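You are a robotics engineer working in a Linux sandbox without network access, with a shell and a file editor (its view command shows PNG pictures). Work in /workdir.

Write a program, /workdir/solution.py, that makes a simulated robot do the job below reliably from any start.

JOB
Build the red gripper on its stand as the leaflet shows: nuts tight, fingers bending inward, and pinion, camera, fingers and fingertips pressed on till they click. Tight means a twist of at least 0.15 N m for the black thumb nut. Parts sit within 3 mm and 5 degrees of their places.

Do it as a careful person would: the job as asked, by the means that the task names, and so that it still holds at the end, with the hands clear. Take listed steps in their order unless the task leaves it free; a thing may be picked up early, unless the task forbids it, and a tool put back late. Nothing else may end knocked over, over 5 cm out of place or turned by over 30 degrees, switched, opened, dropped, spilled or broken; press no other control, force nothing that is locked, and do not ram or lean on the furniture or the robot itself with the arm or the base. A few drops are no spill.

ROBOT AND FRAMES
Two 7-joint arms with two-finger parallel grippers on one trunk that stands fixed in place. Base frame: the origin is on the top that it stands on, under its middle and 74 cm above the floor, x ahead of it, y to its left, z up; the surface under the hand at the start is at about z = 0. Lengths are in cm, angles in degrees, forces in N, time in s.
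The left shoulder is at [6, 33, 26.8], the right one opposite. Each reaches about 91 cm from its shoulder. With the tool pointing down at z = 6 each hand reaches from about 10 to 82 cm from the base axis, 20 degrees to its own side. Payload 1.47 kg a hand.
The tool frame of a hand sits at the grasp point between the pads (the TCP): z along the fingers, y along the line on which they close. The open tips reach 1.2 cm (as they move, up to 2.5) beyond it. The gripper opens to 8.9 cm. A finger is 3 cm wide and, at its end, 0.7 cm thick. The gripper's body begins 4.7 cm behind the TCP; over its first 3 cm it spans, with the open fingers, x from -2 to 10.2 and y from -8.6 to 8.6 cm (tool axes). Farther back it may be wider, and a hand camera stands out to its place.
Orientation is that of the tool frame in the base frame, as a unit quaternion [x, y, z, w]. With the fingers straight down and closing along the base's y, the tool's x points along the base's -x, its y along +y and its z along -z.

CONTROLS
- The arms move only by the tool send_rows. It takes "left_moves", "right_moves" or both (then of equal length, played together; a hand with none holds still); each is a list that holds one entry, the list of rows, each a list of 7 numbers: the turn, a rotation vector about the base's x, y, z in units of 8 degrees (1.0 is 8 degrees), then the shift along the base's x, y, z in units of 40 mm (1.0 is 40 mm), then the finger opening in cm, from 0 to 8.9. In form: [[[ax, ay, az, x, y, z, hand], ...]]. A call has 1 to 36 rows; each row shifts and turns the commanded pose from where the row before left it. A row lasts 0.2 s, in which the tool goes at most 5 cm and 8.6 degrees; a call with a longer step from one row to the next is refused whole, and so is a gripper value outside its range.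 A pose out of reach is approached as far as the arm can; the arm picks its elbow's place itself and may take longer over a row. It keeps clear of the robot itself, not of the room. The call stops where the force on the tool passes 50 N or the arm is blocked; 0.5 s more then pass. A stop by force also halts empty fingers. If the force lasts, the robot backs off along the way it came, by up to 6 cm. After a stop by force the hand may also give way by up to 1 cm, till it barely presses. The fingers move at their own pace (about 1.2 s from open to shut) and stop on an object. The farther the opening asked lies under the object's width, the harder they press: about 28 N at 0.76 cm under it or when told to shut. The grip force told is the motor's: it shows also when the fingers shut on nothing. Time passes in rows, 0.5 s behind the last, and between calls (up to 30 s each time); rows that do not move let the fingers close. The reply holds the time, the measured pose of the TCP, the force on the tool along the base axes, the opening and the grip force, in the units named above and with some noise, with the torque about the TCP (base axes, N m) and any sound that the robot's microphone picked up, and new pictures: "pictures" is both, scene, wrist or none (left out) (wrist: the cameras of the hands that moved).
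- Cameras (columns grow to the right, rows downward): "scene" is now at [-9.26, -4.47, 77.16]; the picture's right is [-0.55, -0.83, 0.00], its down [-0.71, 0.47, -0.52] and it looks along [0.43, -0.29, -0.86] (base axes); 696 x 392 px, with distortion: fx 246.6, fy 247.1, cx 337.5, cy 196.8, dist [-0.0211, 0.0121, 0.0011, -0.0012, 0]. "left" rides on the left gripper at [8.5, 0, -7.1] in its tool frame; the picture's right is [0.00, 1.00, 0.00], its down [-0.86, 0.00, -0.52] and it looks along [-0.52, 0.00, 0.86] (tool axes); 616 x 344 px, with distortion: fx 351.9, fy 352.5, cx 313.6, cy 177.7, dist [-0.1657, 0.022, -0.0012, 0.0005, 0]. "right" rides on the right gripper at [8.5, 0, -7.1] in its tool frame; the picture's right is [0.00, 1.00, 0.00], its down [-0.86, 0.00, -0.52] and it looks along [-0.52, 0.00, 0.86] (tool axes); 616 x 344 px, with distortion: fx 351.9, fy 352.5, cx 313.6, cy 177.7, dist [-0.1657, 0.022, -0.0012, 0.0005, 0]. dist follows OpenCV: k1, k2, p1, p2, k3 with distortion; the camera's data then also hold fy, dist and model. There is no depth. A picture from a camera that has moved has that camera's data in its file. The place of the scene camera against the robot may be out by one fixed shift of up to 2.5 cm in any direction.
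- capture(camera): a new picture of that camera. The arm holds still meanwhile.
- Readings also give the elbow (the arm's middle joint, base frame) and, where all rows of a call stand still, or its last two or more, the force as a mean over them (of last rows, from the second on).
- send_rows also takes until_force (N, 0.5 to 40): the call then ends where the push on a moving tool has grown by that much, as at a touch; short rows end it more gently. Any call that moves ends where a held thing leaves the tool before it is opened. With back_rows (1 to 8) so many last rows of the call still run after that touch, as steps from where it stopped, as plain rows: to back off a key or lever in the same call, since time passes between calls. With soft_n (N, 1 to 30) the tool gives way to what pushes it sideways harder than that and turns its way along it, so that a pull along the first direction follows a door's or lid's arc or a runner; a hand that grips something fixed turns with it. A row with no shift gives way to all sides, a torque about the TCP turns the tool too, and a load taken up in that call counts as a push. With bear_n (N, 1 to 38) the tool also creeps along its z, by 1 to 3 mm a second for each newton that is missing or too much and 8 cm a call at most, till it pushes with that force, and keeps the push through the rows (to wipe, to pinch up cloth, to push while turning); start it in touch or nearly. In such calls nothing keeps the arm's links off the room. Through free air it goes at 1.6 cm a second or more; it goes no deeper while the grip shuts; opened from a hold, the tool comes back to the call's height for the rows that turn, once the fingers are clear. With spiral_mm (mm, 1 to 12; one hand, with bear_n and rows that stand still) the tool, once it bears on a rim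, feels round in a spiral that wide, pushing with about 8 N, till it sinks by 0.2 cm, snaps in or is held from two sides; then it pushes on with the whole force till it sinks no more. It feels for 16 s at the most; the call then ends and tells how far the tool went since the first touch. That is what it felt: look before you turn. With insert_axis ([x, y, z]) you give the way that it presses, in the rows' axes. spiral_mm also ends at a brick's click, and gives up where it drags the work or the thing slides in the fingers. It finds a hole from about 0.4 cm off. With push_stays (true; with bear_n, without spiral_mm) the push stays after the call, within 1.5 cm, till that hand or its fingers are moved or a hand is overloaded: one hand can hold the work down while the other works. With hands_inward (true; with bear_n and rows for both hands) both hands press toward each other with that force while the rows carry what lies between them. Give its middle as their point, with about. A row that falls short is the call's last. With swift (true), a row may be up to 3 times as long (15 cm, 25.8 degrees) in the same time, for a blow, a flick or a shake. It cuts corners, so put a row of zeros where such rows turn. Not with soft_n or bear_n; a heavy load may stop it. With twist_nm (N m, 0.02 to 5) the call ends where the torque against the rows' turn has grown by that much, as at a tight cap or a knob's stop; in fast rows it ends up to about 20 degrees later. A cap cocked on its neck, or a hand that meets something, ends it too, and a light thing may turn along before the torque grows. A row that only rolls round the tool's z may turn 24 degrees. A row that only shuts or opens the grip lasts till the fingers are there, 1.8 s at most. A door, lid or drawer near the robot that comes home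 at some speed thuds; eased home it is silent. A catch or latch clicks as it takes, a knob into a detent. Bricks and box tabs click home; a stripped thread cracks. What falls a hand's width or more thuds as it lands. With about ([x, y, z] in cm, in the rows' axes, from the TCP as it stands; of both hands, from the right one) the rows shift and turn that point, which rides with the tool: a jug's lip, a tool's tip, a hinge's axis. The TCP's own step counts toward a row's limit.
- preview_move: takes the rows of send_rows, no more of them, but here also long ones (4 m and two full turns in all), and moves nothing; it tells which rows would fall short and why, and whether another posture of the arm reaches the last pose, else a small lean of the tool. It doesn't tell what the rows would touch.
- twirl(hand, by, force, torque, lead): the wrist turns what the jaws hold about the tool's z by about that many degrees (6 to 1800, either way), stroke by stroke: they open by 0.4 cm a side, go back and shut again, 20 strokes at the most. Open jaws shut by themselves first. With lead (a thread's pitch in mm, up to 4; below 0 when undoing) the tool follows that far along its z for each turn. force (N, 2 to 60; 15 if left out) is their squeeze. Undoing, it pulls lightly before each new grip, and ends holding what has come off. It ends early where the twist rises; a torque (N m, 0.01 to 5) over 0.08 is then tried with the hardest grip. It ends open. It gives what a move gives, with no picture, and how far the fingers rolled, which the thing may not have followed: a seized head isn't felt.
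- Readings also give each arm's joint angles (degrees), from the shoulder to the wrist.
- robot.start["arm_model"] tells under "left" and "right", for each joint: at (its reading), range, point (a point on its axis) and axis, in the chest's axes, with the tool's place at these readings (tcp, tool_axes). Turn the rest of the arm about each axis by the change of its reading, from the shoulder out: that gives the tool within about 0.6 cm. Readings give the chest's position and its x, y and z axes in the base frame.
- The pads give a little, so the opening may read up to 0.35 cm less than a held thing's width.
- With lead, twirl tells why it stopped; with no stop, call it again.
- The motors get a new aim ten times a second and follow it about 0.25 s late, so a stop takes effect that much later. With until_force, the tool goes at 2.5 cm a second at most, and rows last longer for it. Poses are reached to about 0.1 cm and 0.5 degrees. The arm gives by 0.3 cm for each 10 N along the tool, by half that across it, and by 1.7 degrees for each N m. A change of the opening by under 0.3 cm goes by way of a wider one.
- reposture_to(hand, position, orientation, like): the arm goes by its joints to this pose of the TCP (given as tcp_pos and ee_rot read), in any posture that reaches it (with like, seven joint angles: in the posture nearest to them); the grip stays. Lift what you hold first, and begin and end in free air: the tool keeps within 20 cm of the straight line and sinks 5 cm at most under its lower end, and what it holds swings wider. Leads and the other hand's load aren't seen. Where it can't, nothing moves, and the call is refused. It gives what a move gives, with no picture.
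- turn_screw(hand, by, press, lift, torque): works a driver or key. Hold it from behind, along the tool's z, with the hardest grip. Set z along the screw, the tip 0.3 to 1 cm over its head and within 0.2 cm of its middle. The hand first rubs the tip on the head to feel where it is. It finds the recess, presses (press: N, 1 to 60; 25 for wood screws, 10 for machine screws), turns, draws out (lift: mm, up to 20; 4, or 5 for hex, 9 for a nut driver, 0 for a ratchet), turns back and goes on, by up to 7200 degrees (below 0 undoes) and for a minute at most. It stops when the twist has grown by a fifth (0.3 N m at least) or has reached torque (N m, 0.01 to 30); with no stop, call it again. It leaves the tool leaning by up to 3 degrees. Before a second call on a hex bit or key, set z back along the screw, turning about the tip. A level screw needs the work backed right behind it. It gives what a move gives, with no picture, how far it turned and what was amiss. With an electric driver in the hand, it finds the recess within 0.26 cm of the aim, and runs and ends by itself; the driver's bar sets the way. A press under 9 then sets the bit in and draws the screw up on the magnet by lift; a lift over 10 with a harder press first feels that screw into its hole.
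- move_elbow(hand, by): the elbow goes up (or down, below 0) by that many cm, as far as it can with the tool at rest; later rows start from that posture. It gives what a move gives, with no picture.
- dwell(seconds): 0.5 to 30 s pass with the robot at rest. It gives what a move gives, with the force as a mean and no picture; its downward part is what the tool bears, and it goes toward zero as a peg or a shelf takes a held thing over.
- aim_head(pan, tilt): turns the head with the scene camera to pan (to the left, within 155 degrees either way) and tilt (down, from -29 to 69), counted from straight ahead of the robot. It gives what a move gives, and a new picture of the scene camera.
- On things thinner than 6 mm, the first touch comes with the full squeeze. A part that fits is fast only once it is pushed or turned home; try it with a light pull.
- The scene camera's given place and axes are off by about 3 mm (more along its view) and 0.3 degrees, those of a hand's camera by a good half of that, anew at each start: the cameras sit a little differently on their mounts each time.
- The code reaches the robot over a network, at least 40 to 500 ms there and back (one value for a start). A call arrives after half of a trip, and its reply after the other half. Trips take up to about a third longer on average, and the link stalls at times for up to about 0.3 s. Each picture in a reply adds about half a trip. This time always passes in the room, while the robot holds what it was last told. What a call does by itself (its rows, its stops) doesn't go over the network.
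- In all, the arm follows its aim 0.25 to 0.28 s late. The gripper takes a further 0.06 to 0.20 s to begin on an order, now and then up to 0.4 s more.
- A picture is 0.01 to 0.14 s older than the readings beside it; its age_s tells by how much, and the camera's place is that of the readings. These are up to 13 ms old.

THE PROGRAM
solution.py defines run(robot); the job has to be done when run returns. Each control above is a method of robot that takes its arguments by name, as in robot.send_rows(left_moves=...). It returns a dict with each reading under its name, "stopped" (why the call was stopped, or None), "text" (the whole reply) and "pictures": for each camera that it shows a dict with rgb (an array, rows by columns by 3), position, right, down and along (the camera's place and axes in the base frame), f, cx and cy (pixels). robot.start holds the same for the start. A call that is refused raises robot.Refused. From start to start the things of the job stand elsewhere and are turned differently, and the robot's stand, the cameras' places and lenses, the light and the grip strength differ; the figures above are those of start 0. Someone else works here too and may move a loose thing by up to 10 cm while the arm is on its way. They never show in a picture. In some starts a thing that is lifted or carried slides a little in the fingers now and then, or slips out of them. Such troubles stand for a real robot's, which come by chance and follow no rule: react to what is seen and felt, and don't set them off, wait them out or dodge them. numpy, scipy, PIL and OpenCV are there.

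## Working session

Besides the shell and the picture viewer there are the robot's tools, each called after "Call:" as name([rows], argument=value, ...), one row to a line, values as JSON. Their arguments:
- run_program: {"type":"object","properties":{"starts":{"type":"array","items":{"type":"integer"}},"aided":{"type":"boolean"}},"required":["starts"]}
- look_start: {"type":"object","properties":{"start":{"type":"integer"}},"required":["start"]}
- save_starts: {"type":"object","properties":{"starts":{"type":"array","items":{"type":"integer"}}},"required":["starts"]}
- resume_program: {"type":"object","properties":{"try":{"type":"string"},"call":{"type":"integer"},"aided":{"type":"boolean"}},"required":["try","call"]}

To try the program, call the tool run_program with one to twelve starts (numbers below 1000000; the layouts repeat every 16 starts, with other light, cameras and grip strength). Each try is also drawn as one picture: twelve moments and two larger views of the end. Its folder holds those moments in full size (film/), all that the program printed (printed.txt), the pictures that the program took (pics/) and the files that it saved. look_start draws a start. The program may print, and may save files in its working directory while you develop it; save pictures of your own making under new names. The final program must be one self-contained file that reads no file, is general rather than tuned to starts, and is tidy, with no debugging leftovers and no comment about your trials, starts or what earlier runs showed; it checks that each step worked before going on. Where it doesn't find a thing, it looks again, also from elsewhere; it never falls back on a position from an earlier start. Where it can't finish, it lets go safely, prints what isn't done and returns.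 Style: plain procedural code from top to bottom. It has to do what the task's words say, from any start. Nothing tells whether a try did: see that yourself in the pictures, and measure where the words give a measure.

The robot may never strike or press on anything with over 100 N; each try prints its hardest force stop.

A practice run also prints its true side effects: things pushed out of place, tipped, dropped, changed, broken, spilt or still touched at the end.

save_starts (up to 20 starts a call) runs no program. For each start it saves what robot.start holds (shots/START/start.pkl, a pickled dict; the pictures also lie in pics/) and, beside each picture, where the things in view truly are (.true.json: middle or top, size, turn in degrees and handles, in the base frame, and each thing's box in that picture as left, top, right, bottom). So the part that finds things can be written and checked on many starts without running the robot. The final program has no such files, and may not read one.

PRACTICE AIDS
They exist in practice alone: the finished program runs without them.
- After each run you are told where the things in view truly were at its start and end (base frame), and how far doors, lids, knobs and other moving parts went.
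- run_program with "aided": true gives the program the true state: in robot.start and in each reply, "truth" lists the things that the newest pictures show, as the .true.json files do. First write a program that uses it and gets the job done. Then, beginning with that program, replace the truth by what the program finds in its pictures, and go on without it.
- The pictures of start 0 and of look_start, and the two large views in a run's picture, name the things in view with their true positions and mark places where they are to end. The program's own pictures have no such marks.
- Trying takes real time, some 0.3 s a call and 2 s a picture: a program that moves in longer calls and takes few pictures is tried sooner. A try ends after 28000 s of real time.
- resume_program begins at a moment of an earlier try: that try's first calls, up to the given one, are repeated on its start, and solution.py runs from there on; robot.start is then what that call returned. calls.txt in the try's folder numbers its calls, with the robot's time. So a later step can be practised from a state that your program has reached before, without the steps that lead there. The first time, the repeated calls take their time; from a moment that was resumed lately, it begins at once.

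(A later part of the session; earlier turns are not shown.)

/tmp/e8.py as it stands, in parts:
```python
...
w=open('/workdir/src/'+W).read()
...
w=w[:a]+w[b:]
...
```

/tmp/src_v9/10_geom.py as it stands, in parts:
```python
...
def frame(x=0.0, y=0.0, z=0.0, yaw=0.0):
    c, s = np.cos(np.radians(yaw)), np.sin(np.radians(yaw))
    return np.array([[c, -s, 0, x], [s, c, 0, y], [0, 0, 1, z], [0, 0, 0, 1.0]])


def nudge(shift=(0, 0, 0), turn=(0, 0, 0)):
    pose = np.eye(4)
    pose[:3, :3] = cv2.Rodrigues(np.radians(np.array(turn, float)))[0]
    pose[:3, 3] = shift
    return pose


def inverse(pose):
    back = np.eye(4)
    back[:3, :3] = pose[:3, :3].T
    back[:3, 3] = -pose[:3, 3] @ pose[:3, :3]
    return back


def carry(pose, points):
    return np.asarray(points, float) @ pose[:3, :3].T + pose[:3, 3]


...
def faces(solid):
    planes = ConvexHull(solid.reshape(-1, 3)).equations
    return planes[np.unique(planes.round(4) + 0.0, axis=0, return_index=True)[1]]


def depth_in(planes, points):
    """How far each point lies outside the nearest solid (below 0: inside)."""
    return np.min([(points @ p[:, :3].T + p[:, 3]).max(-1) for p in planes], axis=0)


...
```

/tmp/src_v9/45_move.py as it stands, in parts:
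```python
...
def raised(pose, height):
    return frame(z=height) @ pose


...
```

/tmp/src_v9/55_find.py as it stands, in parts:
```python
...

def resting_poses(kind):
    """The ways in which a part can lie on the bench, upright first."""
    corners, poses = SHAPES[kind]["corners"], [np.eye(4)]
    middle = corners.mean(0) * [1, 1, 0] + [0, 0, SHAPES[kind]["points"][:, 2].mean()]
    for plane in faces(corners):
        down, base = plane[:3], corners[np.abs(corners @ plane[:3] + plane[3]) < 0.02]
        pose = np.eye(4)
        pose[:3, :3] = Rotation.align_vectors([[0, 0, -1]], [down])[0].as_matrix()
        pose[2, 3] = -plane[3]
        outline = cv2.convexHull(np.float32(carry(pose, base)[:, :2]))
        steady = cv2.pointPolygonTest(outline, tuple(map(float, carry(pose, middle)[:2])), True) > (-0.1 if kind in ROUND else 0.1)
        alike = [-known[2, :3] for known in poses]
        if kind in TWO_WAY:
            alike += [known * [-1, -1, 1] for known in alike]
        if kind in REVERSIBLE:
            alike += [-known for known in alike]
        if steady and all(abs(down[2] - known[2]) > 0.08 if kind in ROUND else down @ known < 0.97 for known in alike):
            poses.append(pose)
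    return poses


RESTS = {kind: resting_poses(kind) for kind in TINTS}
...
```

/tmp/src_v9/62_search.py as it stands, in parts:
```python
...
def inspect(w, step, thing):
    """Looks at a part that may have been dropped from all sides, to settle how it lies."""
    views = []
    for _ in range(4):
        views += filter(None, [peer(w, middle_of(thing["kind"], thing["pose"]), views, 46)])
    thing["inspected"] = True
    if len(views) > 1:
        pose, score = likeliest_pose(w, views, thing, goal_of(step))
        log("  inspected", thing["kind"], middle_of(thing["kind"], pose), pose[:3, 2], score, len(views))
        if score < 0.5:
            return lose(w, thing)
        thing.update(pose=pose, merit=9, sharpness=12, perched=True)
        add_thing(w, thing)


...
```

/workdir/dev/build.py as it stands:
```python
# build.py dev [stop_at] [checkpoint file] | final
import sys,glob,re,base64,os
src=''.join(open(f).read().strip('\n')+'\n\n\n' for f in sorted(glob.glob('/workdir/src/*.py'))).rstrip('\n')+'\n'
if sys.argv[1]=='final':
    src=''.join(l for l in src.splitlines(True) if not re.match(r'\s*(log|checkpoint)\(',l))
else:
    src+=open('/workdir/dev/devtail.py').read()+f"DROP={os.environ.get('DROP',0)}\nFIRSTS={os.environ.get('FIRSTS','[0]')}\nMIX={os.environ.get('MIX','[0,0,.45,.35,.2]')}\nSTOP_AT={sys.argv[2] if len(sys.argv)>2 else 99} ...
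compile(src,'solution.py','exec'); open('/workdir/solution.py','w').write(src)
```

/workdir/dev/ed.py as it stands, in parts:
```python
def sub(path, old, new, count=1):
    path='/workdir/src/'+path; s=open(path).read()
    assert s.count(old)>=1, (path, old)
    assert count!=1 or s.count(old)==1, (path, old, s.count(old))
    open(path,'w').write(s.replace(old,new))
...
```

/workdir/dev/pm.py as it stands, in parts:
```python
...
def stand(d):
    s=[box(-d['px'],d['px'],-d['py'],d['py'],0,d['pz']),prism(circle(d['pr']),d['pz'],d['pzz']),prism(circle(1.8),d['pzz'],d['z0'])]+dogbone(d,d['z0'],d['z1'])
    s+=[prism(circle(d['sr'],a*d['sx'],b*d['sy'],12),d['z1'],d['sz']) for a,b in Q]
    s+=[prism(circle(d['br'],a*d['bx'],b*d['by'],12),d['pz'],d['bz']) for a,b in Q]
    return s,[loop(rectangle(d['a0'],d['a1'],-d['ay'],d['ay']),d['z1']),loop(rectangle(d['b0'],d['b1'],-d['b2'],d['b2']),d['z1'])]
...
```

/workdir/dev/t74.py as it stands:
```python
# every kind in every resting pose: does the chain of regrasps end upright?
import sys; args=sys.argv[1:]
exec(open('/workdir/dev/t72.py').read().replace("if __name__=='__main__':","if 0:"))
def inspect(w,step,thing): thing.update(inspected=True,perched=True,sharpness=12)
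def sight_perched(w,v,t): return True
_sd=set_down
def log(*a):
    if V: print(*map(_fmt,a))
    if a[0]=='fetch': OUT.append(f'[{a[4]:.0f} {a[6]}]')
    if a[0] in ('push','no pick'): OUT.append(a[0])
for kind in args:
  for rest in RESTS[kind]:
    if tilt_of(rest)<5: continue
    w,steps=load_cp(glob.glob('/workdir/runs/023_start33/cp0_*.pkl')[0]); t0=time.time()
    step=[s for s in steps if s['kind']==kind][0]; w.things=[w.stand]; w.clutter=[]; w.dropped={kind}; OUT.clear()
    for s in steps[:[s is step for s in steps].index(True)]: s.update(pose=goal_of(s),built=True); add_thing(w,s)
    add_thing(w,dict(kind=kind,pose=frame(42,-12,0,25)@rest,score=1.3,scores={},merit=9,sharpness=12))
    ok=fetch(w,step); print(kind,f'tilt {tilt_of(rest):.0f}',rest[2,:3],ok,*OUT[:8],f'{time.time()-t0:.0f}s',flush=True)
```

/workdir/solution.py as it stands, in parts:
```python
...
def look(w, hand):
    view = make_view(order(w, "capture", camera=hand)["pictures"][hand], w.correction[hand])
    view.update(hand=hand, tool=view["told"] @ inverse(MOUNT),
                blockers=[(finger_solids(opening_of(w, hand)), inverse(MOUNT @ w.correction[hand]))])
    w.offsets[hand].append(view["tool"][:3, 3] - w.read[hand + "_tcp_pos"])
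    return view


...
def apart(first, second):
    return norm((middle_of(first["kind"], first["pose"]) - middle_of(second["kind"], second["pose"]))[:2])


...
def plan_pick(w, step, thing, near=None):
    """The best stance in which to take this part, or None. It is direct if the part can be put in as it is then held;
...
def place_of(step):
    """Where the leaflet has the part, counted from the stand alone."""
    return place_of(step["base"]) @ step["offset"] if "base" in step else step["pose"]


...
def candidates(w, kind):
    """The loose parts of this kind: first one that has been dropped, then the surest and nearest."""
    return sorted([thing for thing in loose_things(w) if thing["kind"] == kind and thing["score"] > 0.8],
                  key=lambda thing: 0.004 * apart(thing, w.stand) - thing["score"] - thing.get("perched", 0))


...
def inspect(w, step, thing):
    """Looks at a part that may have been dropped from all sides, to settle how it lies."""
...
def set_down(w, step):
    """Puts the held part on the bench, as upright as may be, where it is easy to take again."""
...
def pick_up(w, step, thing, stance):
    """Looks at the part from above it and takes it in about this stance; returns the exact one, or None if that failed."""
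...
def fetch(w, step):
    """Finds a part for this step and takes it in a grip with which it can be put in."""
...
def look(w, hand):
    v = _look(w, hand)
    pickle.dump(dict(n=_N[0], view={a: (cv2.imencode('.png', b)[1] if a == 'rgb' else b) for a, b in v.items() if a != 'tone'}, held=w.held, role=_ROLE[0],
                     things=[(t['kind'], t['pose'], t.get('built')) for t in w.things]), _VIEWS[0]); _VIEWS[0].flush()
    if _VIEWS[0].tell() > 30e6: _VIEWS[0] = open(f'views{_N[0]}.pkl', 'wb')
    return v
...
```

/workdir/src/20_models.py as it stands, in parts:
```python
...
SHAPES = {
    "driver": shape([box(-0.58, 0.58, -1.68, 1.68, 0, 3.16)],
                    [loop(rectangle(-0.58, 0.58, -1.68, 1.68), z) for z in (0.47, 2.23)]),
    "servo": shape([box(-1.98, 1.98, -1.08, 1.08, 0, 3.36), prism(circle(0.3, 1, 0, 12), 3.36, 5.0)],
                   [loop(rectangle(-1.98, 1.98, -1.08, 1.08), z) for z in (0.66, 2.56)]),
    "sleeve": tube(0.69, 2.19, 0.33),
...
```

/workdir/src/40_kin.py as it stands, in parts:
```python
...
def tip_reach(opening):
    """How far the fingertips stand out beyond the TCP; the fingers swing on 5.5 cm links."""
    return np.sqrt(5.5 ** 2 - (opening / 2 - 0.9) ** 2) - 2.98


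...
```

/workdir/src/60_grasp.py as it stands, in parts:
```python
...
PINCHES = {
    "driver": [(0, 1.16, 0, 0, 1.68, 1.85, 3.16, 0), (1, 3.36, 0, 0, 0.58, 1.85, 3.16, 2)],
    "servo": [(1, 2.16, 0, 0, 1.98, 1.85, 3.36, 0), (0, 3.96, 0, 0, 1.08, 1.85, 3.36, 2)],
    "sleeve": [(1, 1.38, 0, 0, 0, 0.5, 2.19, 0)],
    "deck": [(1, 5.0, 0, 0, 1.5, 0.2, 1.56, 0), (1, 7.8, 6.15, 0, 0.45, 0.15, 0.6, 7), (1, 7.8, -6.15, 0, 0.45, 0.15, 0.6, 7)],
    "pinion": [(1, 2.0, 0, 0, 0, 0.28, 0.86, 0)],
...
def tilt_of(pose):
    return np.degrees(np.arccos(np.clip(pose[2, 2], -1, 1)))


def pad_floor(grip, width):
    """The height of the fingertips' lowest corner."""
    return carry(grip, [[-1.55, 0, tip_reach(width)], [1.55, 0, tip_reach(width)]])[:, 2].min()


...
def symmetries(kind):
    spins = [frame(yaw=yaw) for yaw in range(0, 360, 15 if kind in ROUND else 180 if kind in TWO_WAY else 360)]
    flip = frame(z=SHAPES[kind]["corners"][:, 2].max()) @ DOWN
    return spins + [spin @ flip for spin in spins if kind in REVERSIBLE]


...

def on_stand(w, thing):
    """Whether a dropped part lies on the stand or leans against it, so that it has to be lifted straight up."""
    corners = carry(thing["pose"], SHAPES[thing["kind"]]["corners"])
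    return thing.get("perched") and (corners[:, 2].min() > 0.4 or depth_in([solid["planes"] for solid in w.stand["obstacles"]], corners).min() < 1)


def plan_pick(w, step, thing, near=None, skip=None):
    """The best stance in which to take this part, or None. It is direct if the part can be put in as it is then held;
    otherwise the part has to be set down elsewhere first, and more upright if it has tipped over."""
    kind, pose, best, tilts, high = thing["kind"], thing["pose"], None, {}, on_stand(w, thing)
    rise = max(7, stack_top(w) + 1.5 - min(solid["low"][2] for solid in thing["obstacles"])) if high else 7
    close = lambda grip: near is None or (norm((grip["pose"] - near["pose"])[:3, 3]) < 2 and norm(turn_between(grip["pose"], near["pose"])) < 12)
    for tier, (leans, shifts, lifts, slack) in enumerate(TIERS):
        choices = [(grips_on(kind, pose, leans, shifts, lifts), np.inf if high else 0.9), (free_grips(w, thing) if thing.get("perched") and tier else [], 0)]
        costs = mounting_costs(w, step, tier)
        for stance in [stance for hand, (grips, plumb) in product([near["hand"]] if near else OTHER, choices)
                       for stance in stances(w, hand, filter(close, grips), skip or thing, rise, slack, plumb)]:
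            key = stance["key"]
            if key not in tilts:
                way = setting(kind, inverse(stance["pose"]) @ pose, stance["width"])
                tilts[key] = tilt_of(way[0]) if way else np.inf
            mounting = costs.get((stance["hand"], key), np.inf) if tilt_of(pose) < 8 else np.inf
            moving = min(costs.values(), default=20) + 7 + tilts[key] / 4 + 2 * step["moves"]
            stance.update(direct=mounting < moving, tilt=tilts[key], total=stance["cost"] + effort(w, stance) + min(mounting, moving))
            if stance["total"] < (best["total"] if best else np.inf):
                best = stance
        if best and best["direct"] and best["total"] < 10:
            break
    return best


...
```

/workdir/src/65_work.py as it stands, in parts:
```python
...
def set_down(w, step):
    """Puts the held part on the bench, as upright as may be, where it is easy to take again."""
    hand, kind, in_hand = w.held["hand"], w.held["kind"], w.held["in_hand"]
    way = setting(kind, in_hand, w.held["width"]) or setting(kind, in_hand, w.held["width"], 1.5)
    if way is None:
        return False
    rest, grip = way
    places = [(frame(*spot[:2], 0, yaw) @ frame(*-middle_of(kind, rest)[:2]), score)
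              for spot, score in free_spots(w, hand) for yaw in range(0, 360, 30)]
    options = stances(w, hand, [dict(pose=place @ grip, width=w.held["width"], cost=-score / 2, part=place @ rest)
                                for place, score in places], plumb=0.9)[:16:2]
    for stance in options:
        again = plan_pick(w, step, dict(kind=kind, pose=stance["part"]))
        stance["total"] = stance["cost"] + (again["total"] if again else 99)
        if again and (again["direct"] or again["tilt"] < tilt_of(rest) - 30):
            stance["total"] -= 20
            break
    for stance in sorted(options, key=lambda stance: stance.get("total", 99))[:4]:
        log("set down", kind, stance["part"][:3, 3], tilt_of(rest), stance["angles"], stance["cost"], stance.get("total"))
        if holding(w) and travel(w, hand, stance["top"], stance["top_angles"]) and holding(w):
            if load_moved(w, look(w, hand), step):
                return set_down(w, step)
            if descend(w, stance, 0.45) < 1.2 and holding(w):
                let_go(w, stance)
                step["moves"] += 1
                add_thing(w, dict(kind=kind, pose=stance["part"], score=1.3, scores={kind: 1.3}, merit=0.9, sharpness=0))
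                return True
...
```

```bash
cd /workdir; cat src/10_geom.py | sed -n 1,138p; sed -n '/^def outlines_of/,/^def add_thing/p' src/55_find.py; grep -n "pad_floor\|setting(" src/*.py
```

```text
import re
from itertools import product
from types import SimpleNamespace

import cv2
import numpy as np
from scipy.sparse.csgraph import dijkstra
from scipy.spatial import ConvexHull
from scipy.spatial.transform import Rotation


# ---------------------------------------------------------------- frames (4 x 4 matrices; cm and degrees)

def frame(x=0.0, y=0.0, z=0.0, yaw=0.0):
    c, s = np.cos(np.radians(yaw)), np.sin(np.radians(yaw))
    return np.array([[c, -s, 0, x], [s, c, 0, y], [0, 0, 1, z], [0, 0, 0, 1.0]])


def nudge(shift=(0, 0, 0), turn=(0, 0, 0)):
    pose = np.eye(4)
    pose[:3, :3] = cv2.Rodrigues(np.radians(np.array(turn, float)))[0]
    pose[:3, 3] = shift
    return pose


def inverse(pose):
    back = np.eye(4)
    back[:3, :3] = pose[:3, :3].T
    back[:3, 3] = -pose[:3, 3] @ pose[:3, :3]
    return back


def carry(pose, points):
    return np.asarray(points, float) @ pose[:3, :3].T + pose[:3, 3]


def turn_between(start, end):
    return Rotation.from_matrix(end[:3, :3] @ start[:3, :3].T).as_rotvec(degrees=True)


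def yaw_of(pose):
    return np.degrees(np.arctan2(pose[1, 0], pose[0, 0]))


def wrap(angle, period=360.0):
    return (angle + period / 2) % period - period / 2


def norm(vector):
    return np.linalg.norm(vector, axis=-1)


# ---------------------------------------------------------------- shapes made of convex solids

def rectangle(x0, x1, y0, y1):
    return np.array([[x0, y0], [x1, y0], [x1, y1], [x0, y1]], float)


def circle(radius, x=0.0, y=0.0, corners=28):
    angle = np.arange(corners) * 2 * np.pi / corners
    return np.c_[x + radius * np.cos(angle), y + radius * np.sin(angle)]


def loop(outline, z):
    return np.c_[outline, np.full(len(outline), z)]


def prism(outline, z0, z1, top=None):
    return np.array([loop(outline, z0), loop(outline if top is None else top, z1)])


def box(x0, x1, y0, y1, z0, z1):
    return prism(rectangle(x0, x1, y0, y1), z0, z1)


def faces(solid):
    planes = ConvexHull(solid.reshape(-1, 3)).equations
    return planes[np.unique(planes.round(4) + 0.0, axis=0, return_index=True)[1]]


def depth_in(planes, points):
    """How far each point lies outside the nearest solid (below 0: inside)."""
    return np.min([(points @ p[:, :3].T + p[:, 3]).max(-1) for p in planes], axis=0)


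def shape(solids, marks=(), spacing=0.15):
    """Solids, with sample points along their creases, along drawn marks and down their round sides."""
    planes = [faces(solid) for solid in solids]
    lines = []
    for low, high in solids:
        for ring in (low, high):
            lines += [(a, b, 0, None) for a, b in zip(ring, np.roll(ring, -1, 0))]
        sides = np.cross(np.roll(low, -1, 0) - low, high - low)
        for k in range(len(low)):
            lines.append((low[k], high[k], 0, None) if len(low) < 12 else (low[k], high[k], 2, sides[[k - 1, k]]))
    for ring in marks:
        lines += [(a, b, 1, None) for a, b in zip(ring, np.roll(ring, -1, 0))]
    points, ways, sorts, flanks, lengths = [], [], [], [], []
    for a, b, sort, flank in lines:
        count = max(1, int(round(norm(b - a) / spacing)))
        for k in range(count):
            points.append(a + (b - a) * (k + 0.5) / count)
            ways.append((b - a) / norm(b - a))
            sorts.append(sort)
            flanks.append(np.zeros((2, 3)) if flank is None else flank)
            lengths.append(norm(b - a) / count / spacing)
    points, ways, sorts, flanks, lengths = map(np.array, (points, ways, sorts, flanks, lengths))
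    across = np.cross(ways, [0.31, 0.43, 0.85])
    across /= norm(across)[:, None]
    angle = np.arange(16)[:, None, None] * np.pi / 8
    probes = points + 0.02 * (np.cos(angle) * across + np.sin(angle) * np.cross(ways, across))
    buried = (depth_in(planes, probes) < 0).sum(0)
    keep = np.where(sorts == 0, (buried != 8) & (buried < 15), buried < 12)
    return dict(solids=solids, planes=planes, points=points[keep], ways=ways[keep], round=sorts[keep] == 2,
                flanks=flanks[keep], weights=np.minimum(lengths[keep], 1.0),
                corners=np.vstack([solid.reshape(-1, 3) for solid in solids]))


def hidden(planes, points, eye, margin=-0.012):
    """Which points a solid hides from the eye."""
    blocked = np.zeros(len(points), bool)
    for p in planes:
        near = points @ p[:, :3].T + p[:, 3] - margin
        far = p[:, :3] @ eye + p[:, 3] - margin
        share = near / np.where(np.abs(near - far) < 1e-9, 1e-9, near - far)
        enter = np.where(near > 0, np.where(far > 0, 2.0, share), 0.0).max(1)
        leave = np.where((near <= 0) & (far > 0), share, 1.0).min(1)
        blocked |= enter < leave
    return blocked


def seen_edges(model, eye):
    sight = eye - model["points"]
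    facing = np.einsum("nkj,nj->nk", model["flanks"], sight) > 0
    index = np.flatnonzero(~model["round"] | (facing[:, 0] != facing[:, 1]))
    return index[~hidden(model["planes"], model["points"][index], eye)]


def outlines_of(kind, pose, eye):
    return [shadow_of(carry(pose, solid), eye) for solid in SHAPES[kind]["solids"]]


def middle_of(kind, pose):
    corners = SHAPES[kind]["corners"]
    return carry(pose, (corners.min(0) + corners.max(0)) / 2)


def sure_outlines(kind, pose, eye):
    """The outlines that are sure to stand out; a sleeve's sides mirror the bench."""
    if kind == "sleeve" and abs(pose[2, 2]) > 0.99:
        return [shadow_of(max(carry(pose, SHAPES[kind]["solids"][0]), key=lambda end: end[0, 2]), eye)]
    return outlines_of(kind, pose, eye)


def likeness(patch, kind, pose):
    """How well the part's outline at this pose agrees with the patch of the map."""
    sure, whole = (paint(np.zeros(patch["blob"].shape, np.uint8), patch["low"], SCALE, outlines(kind, pose, patch["eye"])) > 0
                   for outlines in (sure_outlines, outlines_of))
    shown = sure & ~patch["unseen"]
    if shown.sum() < max(0.4 * sure.sum(), 10):
        return 0.0
    spill = (patch["blob"] & grown(whole, 7) & ~grown(whole, 2)).sum()
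    return patch[kind][shown].sum() / (shown.sum() + 1.5 * spill) * (shown.sum() / sure.sum()) ** 0.5


def placings(patch, kind, rest):
    """The few poses of a part, resting in this way, that cover the patch best."""
    upright = rest[2, 2] > 0.99
    yaws = [0] if kind in ROUND and abs(rest[2, 2]) > 0.99 else range(0, 180 if upright and kind in TWO_WAY else 360, 10)
    spot, found = np.argwhere(patch["blob"]).mean(0)[::-1] / SCALE + patch["low"], []
    for yaw in yaws:
        pose = frame(yaw=yaw) @ rest
        middle = middle_of(kind, pose)
        shrink = 1 - middle[2] / patch["eye"][2]
        pose = frame(*(patch["eye"][:2] + (spot - patch["eye"][:2]) * shrink - middle[:2])) @ pose
        outlines = sure_outlines(kind, pose, patch["eye"])
        shrink = 1 - (2 * middle[2] if kind == "sleeve" else middle[2]) / patch["eye"][2]
        low, high = np.vstack(outlines).min(0) - 0.8, np.vstack(outlines).max(0) + 0.8
        size = np.int32((high - low) * SCALE)[::-1]
        if (size > patch["blob"].shape).any():
            return []
        mask = paint(np.zeros(size, np.uint8), low, SCALE, outlines)
        score = (cv2.matchTemplate(patch[kind], np.float32(mask), cv2.TM_CCORR)
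                 - 0.5 * cv2.matchTemplate(np.float32(patch["blob"]), np.float32(grown(mask, 5) & ~grown(mask, 1)), cv2.TM_CCORR)) / mask.sum()
        best, at = cv2.minMaxLoc(score)[1::2]
        found.append((best, frame(*((patch["low"] + np.array(at) / SCALE - low) * shrink)) @ pose))
    peaks = []
    for (before, _), (score, pose), (after, _) in zip(found[-1:] + found, found, found[1:] + found[:1]):
        if score >= max(before, after):
            middle = middle_of(kind, pose)[:2]
            peaks.append((score, frame(*middle, 0, 5 * (after - before) / (2 * score - before - after + 1e-6)) @ frame(*-middle) @ pose))
    peaks.sort(key=lambda pair: -pair[0])
    return [pose for score, pose in peaks[:4] if score > max(0.3, peaks[0][0] - 0.15)]


def markings(flat, kind, pose):
    """Above 0 where the picture shows the marks that set this part apart from others of its size, below 0 where not."""
    view, eye = flat["view"], flat["view"]["pose"][:3, 3]
    light = lambda points: sample(view["light"], project(view, carry(pose, points)))
    tinted = lambda tint, points: on_map(flat, flat["tints"][tint], shadow_of(carry(pose, points), eye)).mean()
    if pose[2, 2] < 0.99:
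        return 0.0
    steps = [(np.median(light(first)) - np.median(light(second)), low, high) for first, second, low, high in CONTRASTS.get(kind, ())]
    if kind == "sleeve" and tinted("grey", ring(0.5, 2.19)) < 0.5:
        return -0.6
    if steps:
        return 0.2 * (kind == "camera") - sum(min(0.6, 4 * max(0, low - step, step - high)) for step, low, high in steps)
    if kind == "pinion":
        teeth = np.abs(np.fft.rfft(light(loop(circle(0.96, corners=96), 0.86))))[16:25].max() / 48
        return min(0.25, 3 * teeth - 0.1)
    if kind == "driver":
        fins = np.abs(np.fft.rfft(light(np.linspace([0, -1.6, 3.16], [0, 1.6, 3.16], 48))))[7:10].max() / 24
        sides = max(tinted("green", np.linspace([x, -1.4, 1.2], [x, 1.4, 1.2], 9)) for x in (-0.58, 0.58))
        return min(0.25, 3 * fins + 0.7 * sides - 0.2) - tinted("green", np.linspace([0, -1.4, 3.16], [0, 1.4, 3.16], 9))
    if kind == "servo":
        return -0.3 * (tinted("dark", loop(rectangle(-1.5, 0, -0.7, 0.7), 3.36)) < 1)
    return 0.0


def name_blob(flat, blob, kinds, tipped):
    """The part that explains this blob best, or None."""
    rows, columns = np.nonzero(blob)
    area, margin = len(rows) / SCALE ** 2, int((2.5 + 0.35 * np.sqrt(len(rows)) / SCALE) * SCALE)
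    corner = np.array([columns.min(), rows.min()]) - margin
    cut = lambda layer: np.pad(layer, margin)[rows.min():rows.max() + 2 * margin, columns.min():columns.max() + 2 * margin]
    patch = dict(blob=cut(blob), unseen=~cut(flat["bare"] | flat["odd"]), low=flat["low"] + corner / SCALE, eye=flat["view"]["pose"][:3, 3])
    sharpness = flat["view"]["focal"][0] / norm(flat["points"][blob].mean(0) - patch["eye"])
    best, scores = None, {}
    for kind in kinds:
        tinted = np.any([flat["tints"][tint] for tint in TINTS[kind]], axis=0)
        size = np.sort(np.ptp(SHAPES[kind]["corners"], axis=0))
        if tinted[blob].mean() < 0.25 or not 0.2 * size[0] * size[1] < area < 7 * size[1] * size[2] + 6:
            continue
        patch[kind] = np.float32(cut(np.where(flat["odd"], np.where(blob & tinted, 1, 0.1), 0)
                                     + flat["bare"] * (-0.3 if kind in ("sleeve", "driver") else -1)))
        for rest in RESTS[kind] if kind in tipped else RESTS[kind][:1]:
            for pose in placings(patch, kind, rest):
                if likeness(patch, kind, pose) < 0.3:
                    continue
                pose, support = fit_standing([flat["view"]], SHAPES[kind], pose, flat["blockers"], reaches=np.maximum([0.3 * sharpness, 0.15 * sharpness, 0, 0], [3, 2, 1.5, 1.5]))
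                agreement = likeness(patch, kind, pose)
                marks = markings(flat, kind, pose)
                score = 0.5 * agreement + support + marks - 0.08 * (rest[2, 2] < 0.99)
                scores[kind] = max(score, scores.get(kind, 0))
                if best is None or score > best["score"]:
                    best = dict(kind=kind, pose=pose, scores=scores, score=score, agreement=agreement, support=support, sharpness=sharpness, marks=marks)
    return best


def cover_of(flat, kind, pose):
    """The spots of the map that a part at this pose covers."""
    outlines = outlines_of(kind, pose, flat["view"]["pose"][:3, 3])
    return paint(np.zeros(flat["odd"].shape, np.uint8), flat["low"], flat["scale"], outlines) > 0


def parts_in(flat, tipped=()):
    """The parts that this map shows."""
    found, left = [], flat["odd"].copy()
    for _ in range(3):
        count, labels = cv2.connectedComponents(np.uint8(grown(left, 2) | flat["painted"] & grown(left, 7)))
        for label in range(1, count):
            blob = (labels == label) & left
            part = name_blob(flat, blob, TINTS, tipped) if blob.sum() > 0.7 * SCALE ** 2 else None
            if part and part["score"] > 0.85 and part["support"] > 0.4:
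                left &= ~grown(cover_of(flat, part["kind"], part["pose"]), 4)
                found.append(part)
            else:
                left &= ~blob
        left = morph(left, cv2.MORPH_OPEN, 5)
    return found


# ---------------------------------------------------------------- keeping track of what is where

GRID = np.dstack([*np.mgrid[-80:110:0.5, -120:120:0.5], np.zeros((380, 480))])


def add_thing(w, thing):
src/60_grasp.py:27:def pad_floor(grip, width):
src/60_grasp.py:46:            grip = raised(grip, max(floor, patch[:, 2].min() - 1.0) + lift - pad_floor(grip, width))
src/60_grasp.py:176:def setting(kind, in_hand, width, overhang=0.35):
src/60_grasp.py:183:        grip = max(grips, key=lambda grip: min(pad_floor(grip, width), 0.1) - abs(grip[2, 1]), default=None)
src/60_grasp.py:184:        if grip is not None and pad_floor(grip, width) > -overhang:
src/60_grasp.py:185:            return rest, raised(grip, max(0, 0.1 - pad_floor(grip, width)))
src/60_grasp.py:208:                way = setting(kind, inverse(stance["pose"]) @ pose, stance["width"])
src/65_work.py:232:    way = setting(kind, in_hand, w.held["width"]) or setting(kind, in_hand, w.held["width"], 1.5)
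```

```bash
cd /workdir; cp -r src /tmp/src_v9b; cat > /tmp/e1.py <<'EOF'
exec(open('/workdir/dev/ed.py').read())
sub('55_find.py','''def resting_poses(kind):
    """The ways in which a part can lie on the bench, upright first."""
    corners, poses = SHAPES[kind]["corners"], [np.eye(4)]
    middle = corners.mean(0) * [1, 1, 0] + [0, 0, SHAPES[kind]["points"][:, 2].mean()]
''','''def weight_centre(kind):
    return np.r_[SHAPES[kind]["corners"][:, :2].mean(0), SHAPES[kind]["points"][:, 2].mean()]


def resting_poses(kind):
    """The ways in which a part can lie on the bench, upright first."""
    corners, middle, poses = SHAPES[kind]["corners"], weight_centre(kind), [np.eye(4)]
''')
sub('60_grasp.py','''def pad_floor(grip, width):
    """The height of the fingertips' lowest corner."""
    return carry(grip, [[-1.55, 0, tip_reach(width)], [1.55, 0, tip_reach(width)]])[:, 2].min()
''','''def pad_floor(grips, width):
    """The height of the fingertips' lowest corner."""
    corners = np.array([[x, y, tip_reach(width), 1] for x in (-1.55, 1.55) for y in (-width / 2 - 0.7, width / 2 + 0.7)])
    return (grips[..., 2, :] @ corners.T).min(-1)
''')
s=open('/workdir/src/60_grasp.py').read()
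a=s.index('def setting'); b=s.index('def on_stand')
s=s[:a]+'''def releases(kind):
    """Poses in which a part can be let go on the bench, level or so that it tips a little; the number of the resting pose
    that each ends in, and a cost that grows with the tilt that remains."""
    found = []
    for number, rest in enumerate(RESTS[kind]):
        corners, middle = carry(rest, SHAPES[kind]["corners"]), carry(rest, weight_centre(kind))
        base, hull = corners[corners[:, 2] < 0.03], faces(corners)
        for tip, yaw in [(0, 0), *product((10, 18, 26, 36, 48), range(0, 360, 15))]:
            way = frame(yaw=yaw)[:3, 0]
            foot = np.r_[middle[:2], 0.02] + 1.3 * middle[2] * np.tan(np.radians(tip)) * way
            if not tip or depth_in([hull], foot) < 0:
                edge = nudge(base[(base @ way).argmax()])
                tipped = edge @ nudge(turn=tip * np.cross([0, 0, 1], way)) @ inverse(edge)
                pose = raised(tipped, -carry(tipped, corners)[:, 2].min()) @ rest
                found += [(pose @ turn, number, tilt_of(rest) + (tip and 15 + 0.4 * tip)) for turn in symmetries(kind)]
    return [np.array(column) for column in zip(*found)]


RELEASES = {kind: releases(kind) for kind in PINCHES}


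def setting(kind, in_hand, width, overhang=0.35):
    """The most upright way to put the held part on the bench: the part's resting pose, the tool's, and the cost; or None.

    The fingertips may reach below the part by overhang."""
    poses, rests, costs = RELEASES[kind]
    grips = (poses.reshape(-1, 4) @ inverse(in_hand)).reshape(-1, 4, 4)
    (lean, roll, down), floors = grips[:, 2, :3].T, pad_floor(grips, width)
    possible = (down < -0.47) & (lean > -0.6) & (lean < 0.88) & (np.abs(roll) < 0.7) & (floors > -overhang)
    costs = costs + (np.abs(roll) > 0.15) * (10 + 25 * np.abs(roll))
    best = np.where(possible, costs + np.abs(roll) - np.minimum(floors, 0.1), np.inf).argmin()
    return (RESTS[kind][rests[best]], raised(grips[best], max(0, 0.1 - floors[best])), costs[best]) if possible[best] else None


'''+s[b:]
open('/workdir/src/60_grasp.py','w').write(s)
sub('60_grasp.py','tilts[key] = tilt_of(way[0]) if way else np.inf','tilts[key] = way[2] if way else np.inf')
sub(W,'rest, grip = way\n','rest, grip = way[:2]\n')
sub(W,'''log("set down", kind, stance["part"][:3, 3], tilt_of(rest),''','''log("set down", kind, stance["part"][:3, 3], tilt_of(rest), way[2],''')
sub('62_search.py','thing.update(pose=pose, merit=9, sharpness=12, perched=True)','thing.update(pose=pose, score=1.3, merit=9, sharpness=12, perched=True)')
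EOF
python3 /tmp/e1.py; sed -i "s/    if a\[0\] in ('push','no pick'): OUT.append(a\[0\])/    if a[0] in ('push','no pick'): OUT.append(a[0])\n    if a[0]=='set down': OUT.append(f'->{a[3]:.0f}\/{a[4]:.0f}')/; s/OUT\[:8\]/OUT[:10]/" dev/t74.py; (python3 dev/t74.py pinion nut sleeve camera fingertip driver servo > /tmp/o1.txt 2>&1 & python3 dev/t74.py finger slider deck cover > /tmp/o2.txt 2>&1; wait); cat /tmp/o1.txt /tmp/o2.txt | cut -c1-220
```

```text
pinion tilt 90 [1.  0.1 0. ] True [90 (0, 180, 0, 0.9, 0)] ->0/29 [0 (0, 0, 0, 0, 0)] 5s
nut tilt 90 [1.  0.1 0. ] True [90 (0, 0, -30, 0.9, 0)] ->0/0 [0 (0, 0, 0, 0, 0)] 6s
nut tilt 62 [0.9 0.1 0.5] True [62 (0, 0, 0, 0.45, 0)] ->0/0 [0 (0, 0, 0, 0, 0)] 8s
nut tilt 180 [-0.  0. -1.] True [180 (0, 0, 0, 0.45, 0)] ->90/119 [90 (0, 0, -30, 0.9, 0)] ->0/0 [0 (0, 0, 0, 0, 0)] 24s
sleeve tilt 90 [1.  0.1 0. ] True [90 (0, 0, -15, 0, 0)] ->0/22 [0 (0, 0, 0, 0, 0)] 8s
camera tilt 90 [1.  0.1 0. ] True [90 (0, 0, 0, 0.45, 0)] ->0/29 [0 (0, 0, 0, 0, 0)] 6s
camera tilt 124 [ 0.8  0.1 -0.6] True [124 (0, 180, 0, 0, 0.7)] ->90/90 [90 (0, 0, 0, 0.45, 0)] ->0/29 [0 (0, 0, 0, 0, 0)] 12s
camera tilt 180 [-0.  0. -1.] True [180 (0, 0, -15, 0.45, 0)] ->90/112 [90 (0, 0, 0, 0.45, 0)] ->0/29 [0 (0, 0, 0, 0, 0)] 21s
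fingertip tilt 90 [1. 0. 0.] True [90 (1, 0, -30, 0.9, 0)] ->0/0 [0 (0, 0, 0, 0, 0)] 6s
fingertip tilt 90 [0. 1. 0.] True [90 (0, 180, -30, 0.9, 0)] ->0/0 [0 (0, 0, 0, 0, 0)] 6s
fingertip tilt 180 [-0.  0. -1.] True [180 (0, 0, -30, 0.9, 0)] ->90/90 [90 (0, 180, 0, 0, 0)] ->0/29 [0 (0, 0, 0, 0, 0)] 15s
driver tilt 90 [1. 0. 0.] True [90 (1, 0, -30, 0, 0)] ->0/0 [0 (0, 0, 0, 0, 0)] 4s
driver tilt 90 [0. 1. 0.] True [90 (0, 180, -30, 0, 0)] ->0/0 [0 (0, 0, 0, 0, 0)] 4s
driver tilt 180 [-0.  0. -1.] True [180 (0, 0, -30, 0.45, 0)] ->90/90 [90 (0, 180, -30, 0, 0)] ->0/0 [0 (0, 0, 0, 0, 0)] 9s
servo tilt 90 [1. 0. 0.] True [90 (0, 0, -30, 0, 0)] ->0/0 [0 (0, 0, 0, 0, 0)] 6s
servo tilt 149 [ 0.5  0.  -0.9] True [149 (0, 0, 0, 0, 0)] ->90/90 [90 (0, 0, 0, 0, 0)] ->0/29 [0 (0, 0, 0, 0, 0)] 12s
servo tilt 90 [0. 1. 0.] True [90 (1, 180, -30, 0, 0)] ->0/0 [0 (0, 0, 0, 0, 0)] 5s
servo tilt 90 [-0. -1.  0.] True [90 (1, 0, -30, 0, 0)] ->0/0 [0 (0, 180, 0, 0, 0)] 5s
servo tilt 90 [-1.  0.  0.] True [90 (0, 180, -15, 0, 0)] ->0/22 [0 (0, 180, 0, 0, 0)] 6s
finger tilt 115 [ 0.9  0.  -0.4] True [115 (0, 0, -36, 0.9, 0)] ->0/22 [0 (0, 0, 0, 0, 0)] 6s
finger tilt 95 [ 0.   1.  -0.1] True [95 (0, 30)] ->0/0 [0 (0, 0, 0, 0, 0)] 5s
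finger tilt 95 [-0.  -1.  -0.1] True [95 (0, 166)] ->0/36 [0 (0, 0, 0, 0, 0)] 7s
finger tilt 82 [-1.   0.   0.1] True [82 (0, 180, -15, 0.45, 0)] ->0/19 [0 (0, 0, 0, 0, 0)] 8s
slider tilt 101 [ 1.   0.  -0.2] True [101 (0, 0, -15, 0.9, 0)] ->0/25 [0 (0, 0, 0, 0, 0)] 11s
slider tilt 125 [ 0.   0.8 -0.6] True [125 (0, 82)] ->0/34 [0 (0, 0, 0, 0, 0)] 9s
slider tilt 98 [-0.4 -0.9 -0.1] True [98 (256, 138)] ->0/29 [0 (0, 180, 0, 0, 0)] 5s
slider tilt 156 [-0.4  0.  -0.9] True [156 (58, 1)] ->101/123 [101 (201, 122)] ->0/34 [0 (0, 0, 0, 0, 0)] 16s
deck tilt 94 [ 1.   0.  -0.1] True [94 (0, 0, -30, 0.45, 0.7)] [94 (0, 34)] ->0/0 [0 (0, 0, 0, 0, 0)] 24s
deck tilt 94 [ 0.   1.  -0.1] True [94 (34, 20)] ->0/0 [0 (0, 0, 0, 0, 0)] 9s
deck tilt 180 [-0.  0. -1.] True [180 (0, 180, -30, -0.9, 0)] ->94/94 [94 (0, 34)] ->0/0 [0 (0, 0, 0, 0, 0)] 24s
cover tilt 90 [1. 0. 0.] True [90 (0, 61)] ->0/0 [0 (0, 0, 0, 0, 0)] 10s
cover tilt 90 [0. 1. 0.] True [90 (0, 2)] ->0/61 [0 (0, 0, 0, 0, 0)] 6s
cover tilt 180 [-0.  0. -1.] True [180 (0, 180, -30, -0.9, 0)] ->90/90 [90 (0, 61)] ->0/0 [0 (0, 0, 0, 0, 0)] 21s
```

```bash
cd /workdir; sed -i 's/(tip and 15 + 0.4 \* tip)/(tip and 28 + 0.4 * tip)/' src/60_grasp.py; cat dev/exp_tip.py; cat dev/exp_ins.py | head -30
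```

```text
def build(w, steps):
    for number, lean in ((18, 55), (19, -35), (15, 55)):
        step = steps[number]; w.before = [None, None]
        for s in steps: s.setdefault('pose', place_of(s))
        if not fetch(w, step): continue
        hand, kind = w.held['hand'], step['kind']
        grips = [dict(pose=frame(*spot[:2], 5, yaw) @ DOWN @ nudge(turn=(0, lean, 0)), width=w.held['width'], cost=-score) for spot, score in free_spots(w, hand) for yaw in range(0, 360, 30)]
        st = stances(w, hand, grips, rise=3)[0]
        travel(w, hand, st['top'], st['top_angles']); descend(w, st); place = (tool(w, hand) @ w.held['in_hand'])[:3, 3] * [1, 1, 0]
        let_go(w, st); w.hints.append((kind, place)); w.dropped.add(kind); vs = []
        for k in range(3):
            vs.append(peer(w, place, [v['pose'][:3, 3] for v in vs]))
        guess = find_astray(w, kind, vs, [place]); log('guess', guess)
        w.things[-1]['score'] = 0
        for slope in (50,):
            for yaw in range(0, 360, 45):
                eye = frame(*guess, yaw) @ DOWN @ nudge(turn=(0, 31 - slope, 0)) @ nudge(-MOUNT[:3, 3]) @ MOUNT @ frame(z=-22)
                op = stances(w, hand, [dict(pose=eye @ inverse(MOUNT), width=WIDE, cost=0)], rise=0, slack=0)
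                log('side', yaw, len(op))
                if op: look_from(w, op[0])
    raise SystemExit
def build(w, steps):
    done = set()
    for hand in OTHER:
        use_arm(w, hand); calibrate(w, hand, stand_views(w, hand))
    places = [(t['kind'], t['score'], middle_of(t['kind'], t['pose'])) for t in loose_things(w)]
    places = [p for k, p in enumerate(places) if p[1] < 1.0 or p[0] not in [q[0] for q in places[:k]]]
    places += [('lump', 0, (l['high'] + l['low']) / [2, 2, 4]) for l in w.clutter if norm(l['high'] - l['low']) < 11][:5]
    for kind, score, place in sorted(places, key=lambda p: p[2][1]):
        vs = []
        for _ in range(4): vs += filter(None, [peer(w, place, vs, 46)])
        log('SEEN', kind, score, place, len(vs))
    raise SystemExit
```

```bash
cd /workdir; cat > dev/exp_rest.py <<'EOF'
def build(w, steps):
    for s in steps: s.setdefault('pose', place_of(s))
    plans = {0: [(7, 90), (16, 115), (8, 125), (11, 180)], 1: [(8, 156), (15, 180), (7, 90), (16, 115)], 2: [(16, 115), (7, 90), (10, 'edge'), (8, 98)]}
    which = 0 if w.stand['pose'][1, 3] > 0 else 1 if w.stand['pose'][1, 3] > -33 else 2
    for number, tilt in plans[which]:
        step = steps[number]; kind = step['kind']; w.before = [None, None]; w.shunned = []
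        target = RESTS[kind][2] if tilt == 'edge' else min(RESTS[kind], key=lambda r: abs(tilt_of(r) - tilt)); keep = RELEASES[kind]
        far = np.array([min(np.degrees(np.arccos(np.clip((r @ s)[2, :3] @ target[2, :3], -1, 1))) for s in symmetries(kind)) for r in RESTS[kind]])
        RELEASES[kind] = [keep[0], keep[1], keep[2] - np.array([tilt_of(r) for r in RESTS[kind]])[keep[1]] + 2 * far[keep[1]]]
        errand = dict(step, costs={0: {}, 1: {}}, moves=0); w.tipped.add(kind); w.dropped.add(kind)
        log('=== SPOIL', kind, tilt)
        for _ in range(4):
            thing = candidates(w, kind)[0] if _ == 0 else min(candidates(w, kind), key=lambda t: apart(t, last))
            if tilt_of(thing['pose']) > 8: inspect(w, step, thing)
            if abs(tilt_of(thing['pose']) - tilt_of(target)) < 6: break
            stance = plan_pick(w, errand, thing); last = thing
            if stance and pick_up(w, errand, thing, stance) and set_down(w, errand): last = w.things[-1]
        RELEASES[kind] = keep; w.held = None
        thing = min(candidates(w, kind), key=lambda t: apart(t, last)); thing['score'] = 3
        log('=== MEND', kind, tilt_of(thing['pose']))
        ok = fetch(w, step); log('=== FETCHED', ok, step['moves'])
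        if w.held: set_down(w, step); w.things[-1]['score'] = 0; look(w, w.busy)
    raise SystemExit
EOF
python3 dev/build.py dev; python3 - <<'EOF'
s=open('/workdir/solution.py').read()
open('/workdir/solution.py','w').write(s+open('/workdir/dev/exp_rest.py').read())
EOF
```

```text
(no output)
```

Call:
run_program(starts=[113,115,121], aided=true)

```text
start 113: the program ran to its end; ended at 138 s after 66 calls; force stops 0; side effects: none; picture: runs/030_start113/film.png
truly, at the start (base frame, cm): servo motor middle [19.5, -12.6, 2.5], turned 179.0 degrees; spacer sleeve middle [7.4, 20.4, 1.1], turned 151.0 degrees; spacer sleeve middle [12.1, 18.1, 1.1], turned -71.0 degrees; spacer sleeve middle [30.7, 26.1, 1.1], turned -50.0 degrees; guide deck middle [38.4, 31.5, 0.8], turned -80.0 degrees; slotted cover middle [32.1, -3.8, 0.7], turned 179.0 degrees; toothed slider middle [24.4, 29.9, 1.6], turned 94.0 degrees; toothed slider middle [28.6, -22.1, 1.6], turned 70.0 degrees; black thumb nut middle [12.5, 23.5, 1.0], turned -150.0 degrees; black thumb nut middle [28.0, -16.0, 1.0], turned 85.0 degrees; black thumb nut middle [19.1, 6.0, 1.0], turned -164.0 degrees; black thumb nut middle [23.5, -27.6, 1.0], turned -173.0 degrees; brass pinion middle [39.1, 16.6, 0.5], turned 148.0 degrees; gripper finger middle [11.9, 6.8, 2.9], turned -147.0 degrees; rubber fingertip middle [16.7, 13.5, 1.0], turned -179.0 degrees; gripper finger middle [38.7, -17.1, 2.9], turned -127.0 degrees
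truly, at the end (base frame, cm): servo motor middle [19.5, -12.6, 2.5], turned 179.0 degrees; motor driver middle [20.9, 35.7, 1.6], turned -88.0 degrees; spacer sleeve middle [7.4, 20.4, 1.1], turned 151.0 degrees; spacer sleeve middle [12.1, 18.1, 1.1], turned -71.0 degrees; spacer sleeve middle [30.7, 26.1, 1.1], turned -50.0 degrees; spacer sleeve middle [19.4, 39.7, 1.1], turned 90.0 degrees; guide deck middle [38.4, 31.5, 0.8], turned -80.0 degrees; slotted cover middle [32.1, -3.8, 0.7], turned 179.0 degrees; toothed slider middle [24.4, 29.9, 1.6], turned 94.0 degrees; toothed slider middle [28.6, -22.1, 1.6], turned 70.0 degrees; black thumb nut middle [12.5, 23.5, 1.0], turned -150.0 degrees; black thumb nut middle [28.0, -16.0, 1.0], turned 85.0 degrees; black thumb nut middle [19.1, 6.0, 1.0], turned -164.0 degrees; black thumb nut middle [23.5, -27.6, 1.0], turned -173.0 degrees; brass pinion middle [51.4, -19.0, 0.5], turned -9.0 degrees; gripper finger middle [11.9, 6.8, 2.9], turned -147.0 degrees
Traceback (most recent call last):
  File "solution.py", line 2641, in run
    else: _run(robot)
          ~~~~^^^^^^^
  File "solution.py", line 2596, in run
    build(w, steps)
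    ~~~~~^^^^^^^^^^
  File "solution.py", line 2717, in build
    thing = min(candidates(w, kind), key=lambda t: apart(t, last)); thing['score'] = 3
ValueError: min() iterable argument is empty

start 115: the program ran to its end; ended at 202 s after 85 calls; force stops 0; side effects: none; picture: runs/030_start115/film.png
truly, at the start (base frame, cm): servo motor middle [17.1, -24.9, 2.5], turned -86.0 degrees; motor driver middle [11.3, -12.4, 1.6], turned -15.0 degrees; spacer sleeve middle [38.1, -20.7, 1.1], turned 86.0 degrees; spacer sleeve middle [38.4, -24.2, 1.1], turned -17.0 degrees; spacer sleeve middle [45.2, -8.9, 1.1], turned -109.0 degrees; spacer sleeve middle [13.9, -19.8, 1.1], turned -123.0 degrees; guide deck middle [37.0, -10.3, 0.8], turned -86.0 degrees; slotted cover middle [32.7, -45.2, 0.7], turned -9.0 degrees; toothed slider middle [21.4, 12.5, 1.6], turned -46.0 degrees; toothed slider middle [49.2, -65.9, 1.6], turned 131.0 degrees; black thumb nut middle [23.2, -34.0, 1.0], turned 65.0 degrees; black thumb nut middle [24.9, -17.7, 1.0], turned -86.0 degrees; brass pinion middle [18.4, -17.6, 0.5], turned -164.0 degrees; gripper finger middle [7.1, -21.3, 2.9], turned -93.0 degrees; rubber fingertip middle [28.6, -15.0, 1.0], turned 10.0 degrees; gripper finger middle [42.9, -29.5, 2.9], turned 67.0 degrees
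truly, at the end (base frame, cm): servo motor middle [17.1, -24.9, 2.5], turned -86.0 degrees; motor driver middle [11.3, -12.4, 1.6], turned -15.0 degrees; spacer sleeve middle [38.1, -20.7, 1.1], turned 86.0 degrees; spacer sleeve middle [38.4, -24.2, 1.1], turned -17.0 degrees; spacer sleeve middle [13.9, -19.8, 1.1], turned -123.0 degrees; guide deck middle [37.0, -10.3, 0.8], turned -86.0 degrees; slotted cover middle [32.7, -45.2, 0.7], turned -9.0 degrees; toothed slider middle [21.4, 12.5, 1.6], turned -46.0 degrees; toothed slider middle [19.5, -2.1, 0.8], turned 43.0 degrees; black thumb nut middle [23.2, -34.0, 1.0], turned 65.0 degrees; black thumb nut middle [24.9, -17.7, 1.0], turned -86.0 degrees; black thumb nut middle [28.8, -62.5, 1.0], turned 139.0 degrees; brass pinion middle [18.4, -17.6, 0.5], turned -164.0 degrees; gripper finger middle [7.1, -21.3, 2.9], turned -93.0 degrees; rubber fingertip middle [28.6, -15.0, 1.0], turned 10.0 degrees; gripper finger middle [42.9, -29.5, 2.9], turned 67.0 degrees
~~~~~~^^^^^^^^^^^^^^^^^^^^^^^^^^^^^^^^^^^^^^^^^^^
  File "solution.py", line 1890, in look_for
    for view in check_stand(w, kind) if kind in w.dropped else ():
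                ~~~~~~~~~~~^^^^^^^^^
  File "solution.py", line 2652, in check_stand
    w.read = {a: b for a, b in keep[0].items() if a != 'pictures'}; w.overviews = []; w.before = [{a: b for a, b in v.items() if a in ('told', 'hand')} for v in keep[2]]
                                                                                                                    ^^^^^^^
AttributeError: 'NoneType' object has no attribute 'items'

start 121: the program ran to its end; ended at 372 s after 174 calls; force stops 0; side effects: none; picture: runs/030_start121/film.png
truly, at the start (base frame, cm): servo motor middle [11.1, -20.0, 2.5], turned -74.0 degrees; motor driver middle [21.7, -7.7, 1.6], turned -151.0 degrees; spacer sleeve middle [23.6, -23.0, 1.1], turned -159.0 degrees; spacer sleeve middle [27.7, -26.3, 1.1], turned -142.0 degrees; spacer sleeve middle [36.3, -32.4, 1.1], turned -153.0 degrees; spacer sleeve middle [34.6, -22.9, 1.1], turned 82.0 degrees; guide deck middle [41.4, -22.3, 0.8], turned 90.0 degrees; slotted cover middle [39.9, -57.0, 0.7], turned -100.0 degrees; toothed slider middle [17.3, 3.5, 1.6], turned 66.0 degrees; toothed slider middle [38.6, -44.4, 1.6], turned 82.0 degrees; black thumb nut middle [30.8, -80.2, 1.0], turned -123.0 degrees; black thumb nut middle [22.8, -44.4, 1.0], turned 115.0 degrees; black thumb nut middle [16.6, -73.3, 1.0], turned 89.0 degrees; black thumb nut middle [27.7, -55.3, 1.0], turned -41.0 degrees; brass pinion middle [5.9, -23.6, 0.5], turned -90.0 degrees; gripper finger middle [23.9, -64.0, 2.9], turned 88.0 degrees
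truly, at the end (base frame, cm): servo motor middle [11.1, -20.0, 2.5], turned -74.0 degrees; motor driver middle [21.7, -7.7, 1.6], turned -151.0 degrees; spacer sleeve middle [23.6, -23.0, 1.1], turned -159.0 degrees; spacer sleeve middle [27.7, -26.3, 1.1], turned -142.0 degrees; spacer sleeve middle [36.3, -32.4, 1.1], turned -153.0 degrees; spacer sleeve middle [34.6, -22.9, 1.1], turned 82.0 degrees; guide deck middle [41.4, -22.3, 0.8], turned 90.0 degrees; slotted cover middle [38.6, -63.6, 0.7], turned 144.0 degrees; toothed slider middle [17.3, 3.5, 1.6], turned 66.0 degrees; toothed slider middle [38.6, -44.4, 1.6], turned 82.0 degrees; black thumb nut middle [30.8, -80.2, 1.0], turned -123.0 degrees; black thumb nut middle [22.8, -44.4, 1.0], turned 115.0 degrees; black thumb nut middle [16.6, -73.3, 1.0], turned 89.0 degrees; black thumb nut middle [27.7, -55.3, 1.0], turned -41.0 degrees; brass pinion middle [31.9, -1.9, 0.5], turned 120.0 degrees; gripper finger middle [56.0, -11.9, 2.9], turned 91.0 degrees
~~~~~~^^^^^^^^^^^^^^^^^^^^^^^^^^^^^^^^^^^^^^^^^^^
  File "solution.py", line 1890, in look_for
    for view in check_stand(w, kind) if kind in w.dropped else ():
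                ~~~~~~~~~~~^^^^^^^^^
  File "solution.py", line 2652, in check_stand
    w.read = {a: b for a, b in keep[0].items() if a != 'pictures'}; w.overviews = []; w.before = [{a: b for a, b in v.items() if a in ('told', 'hand')} for v in keep[2]]
                                                                                                                    ^^^^^^^
AttributeError: 'NoneType' object has no attribute 'items'
```

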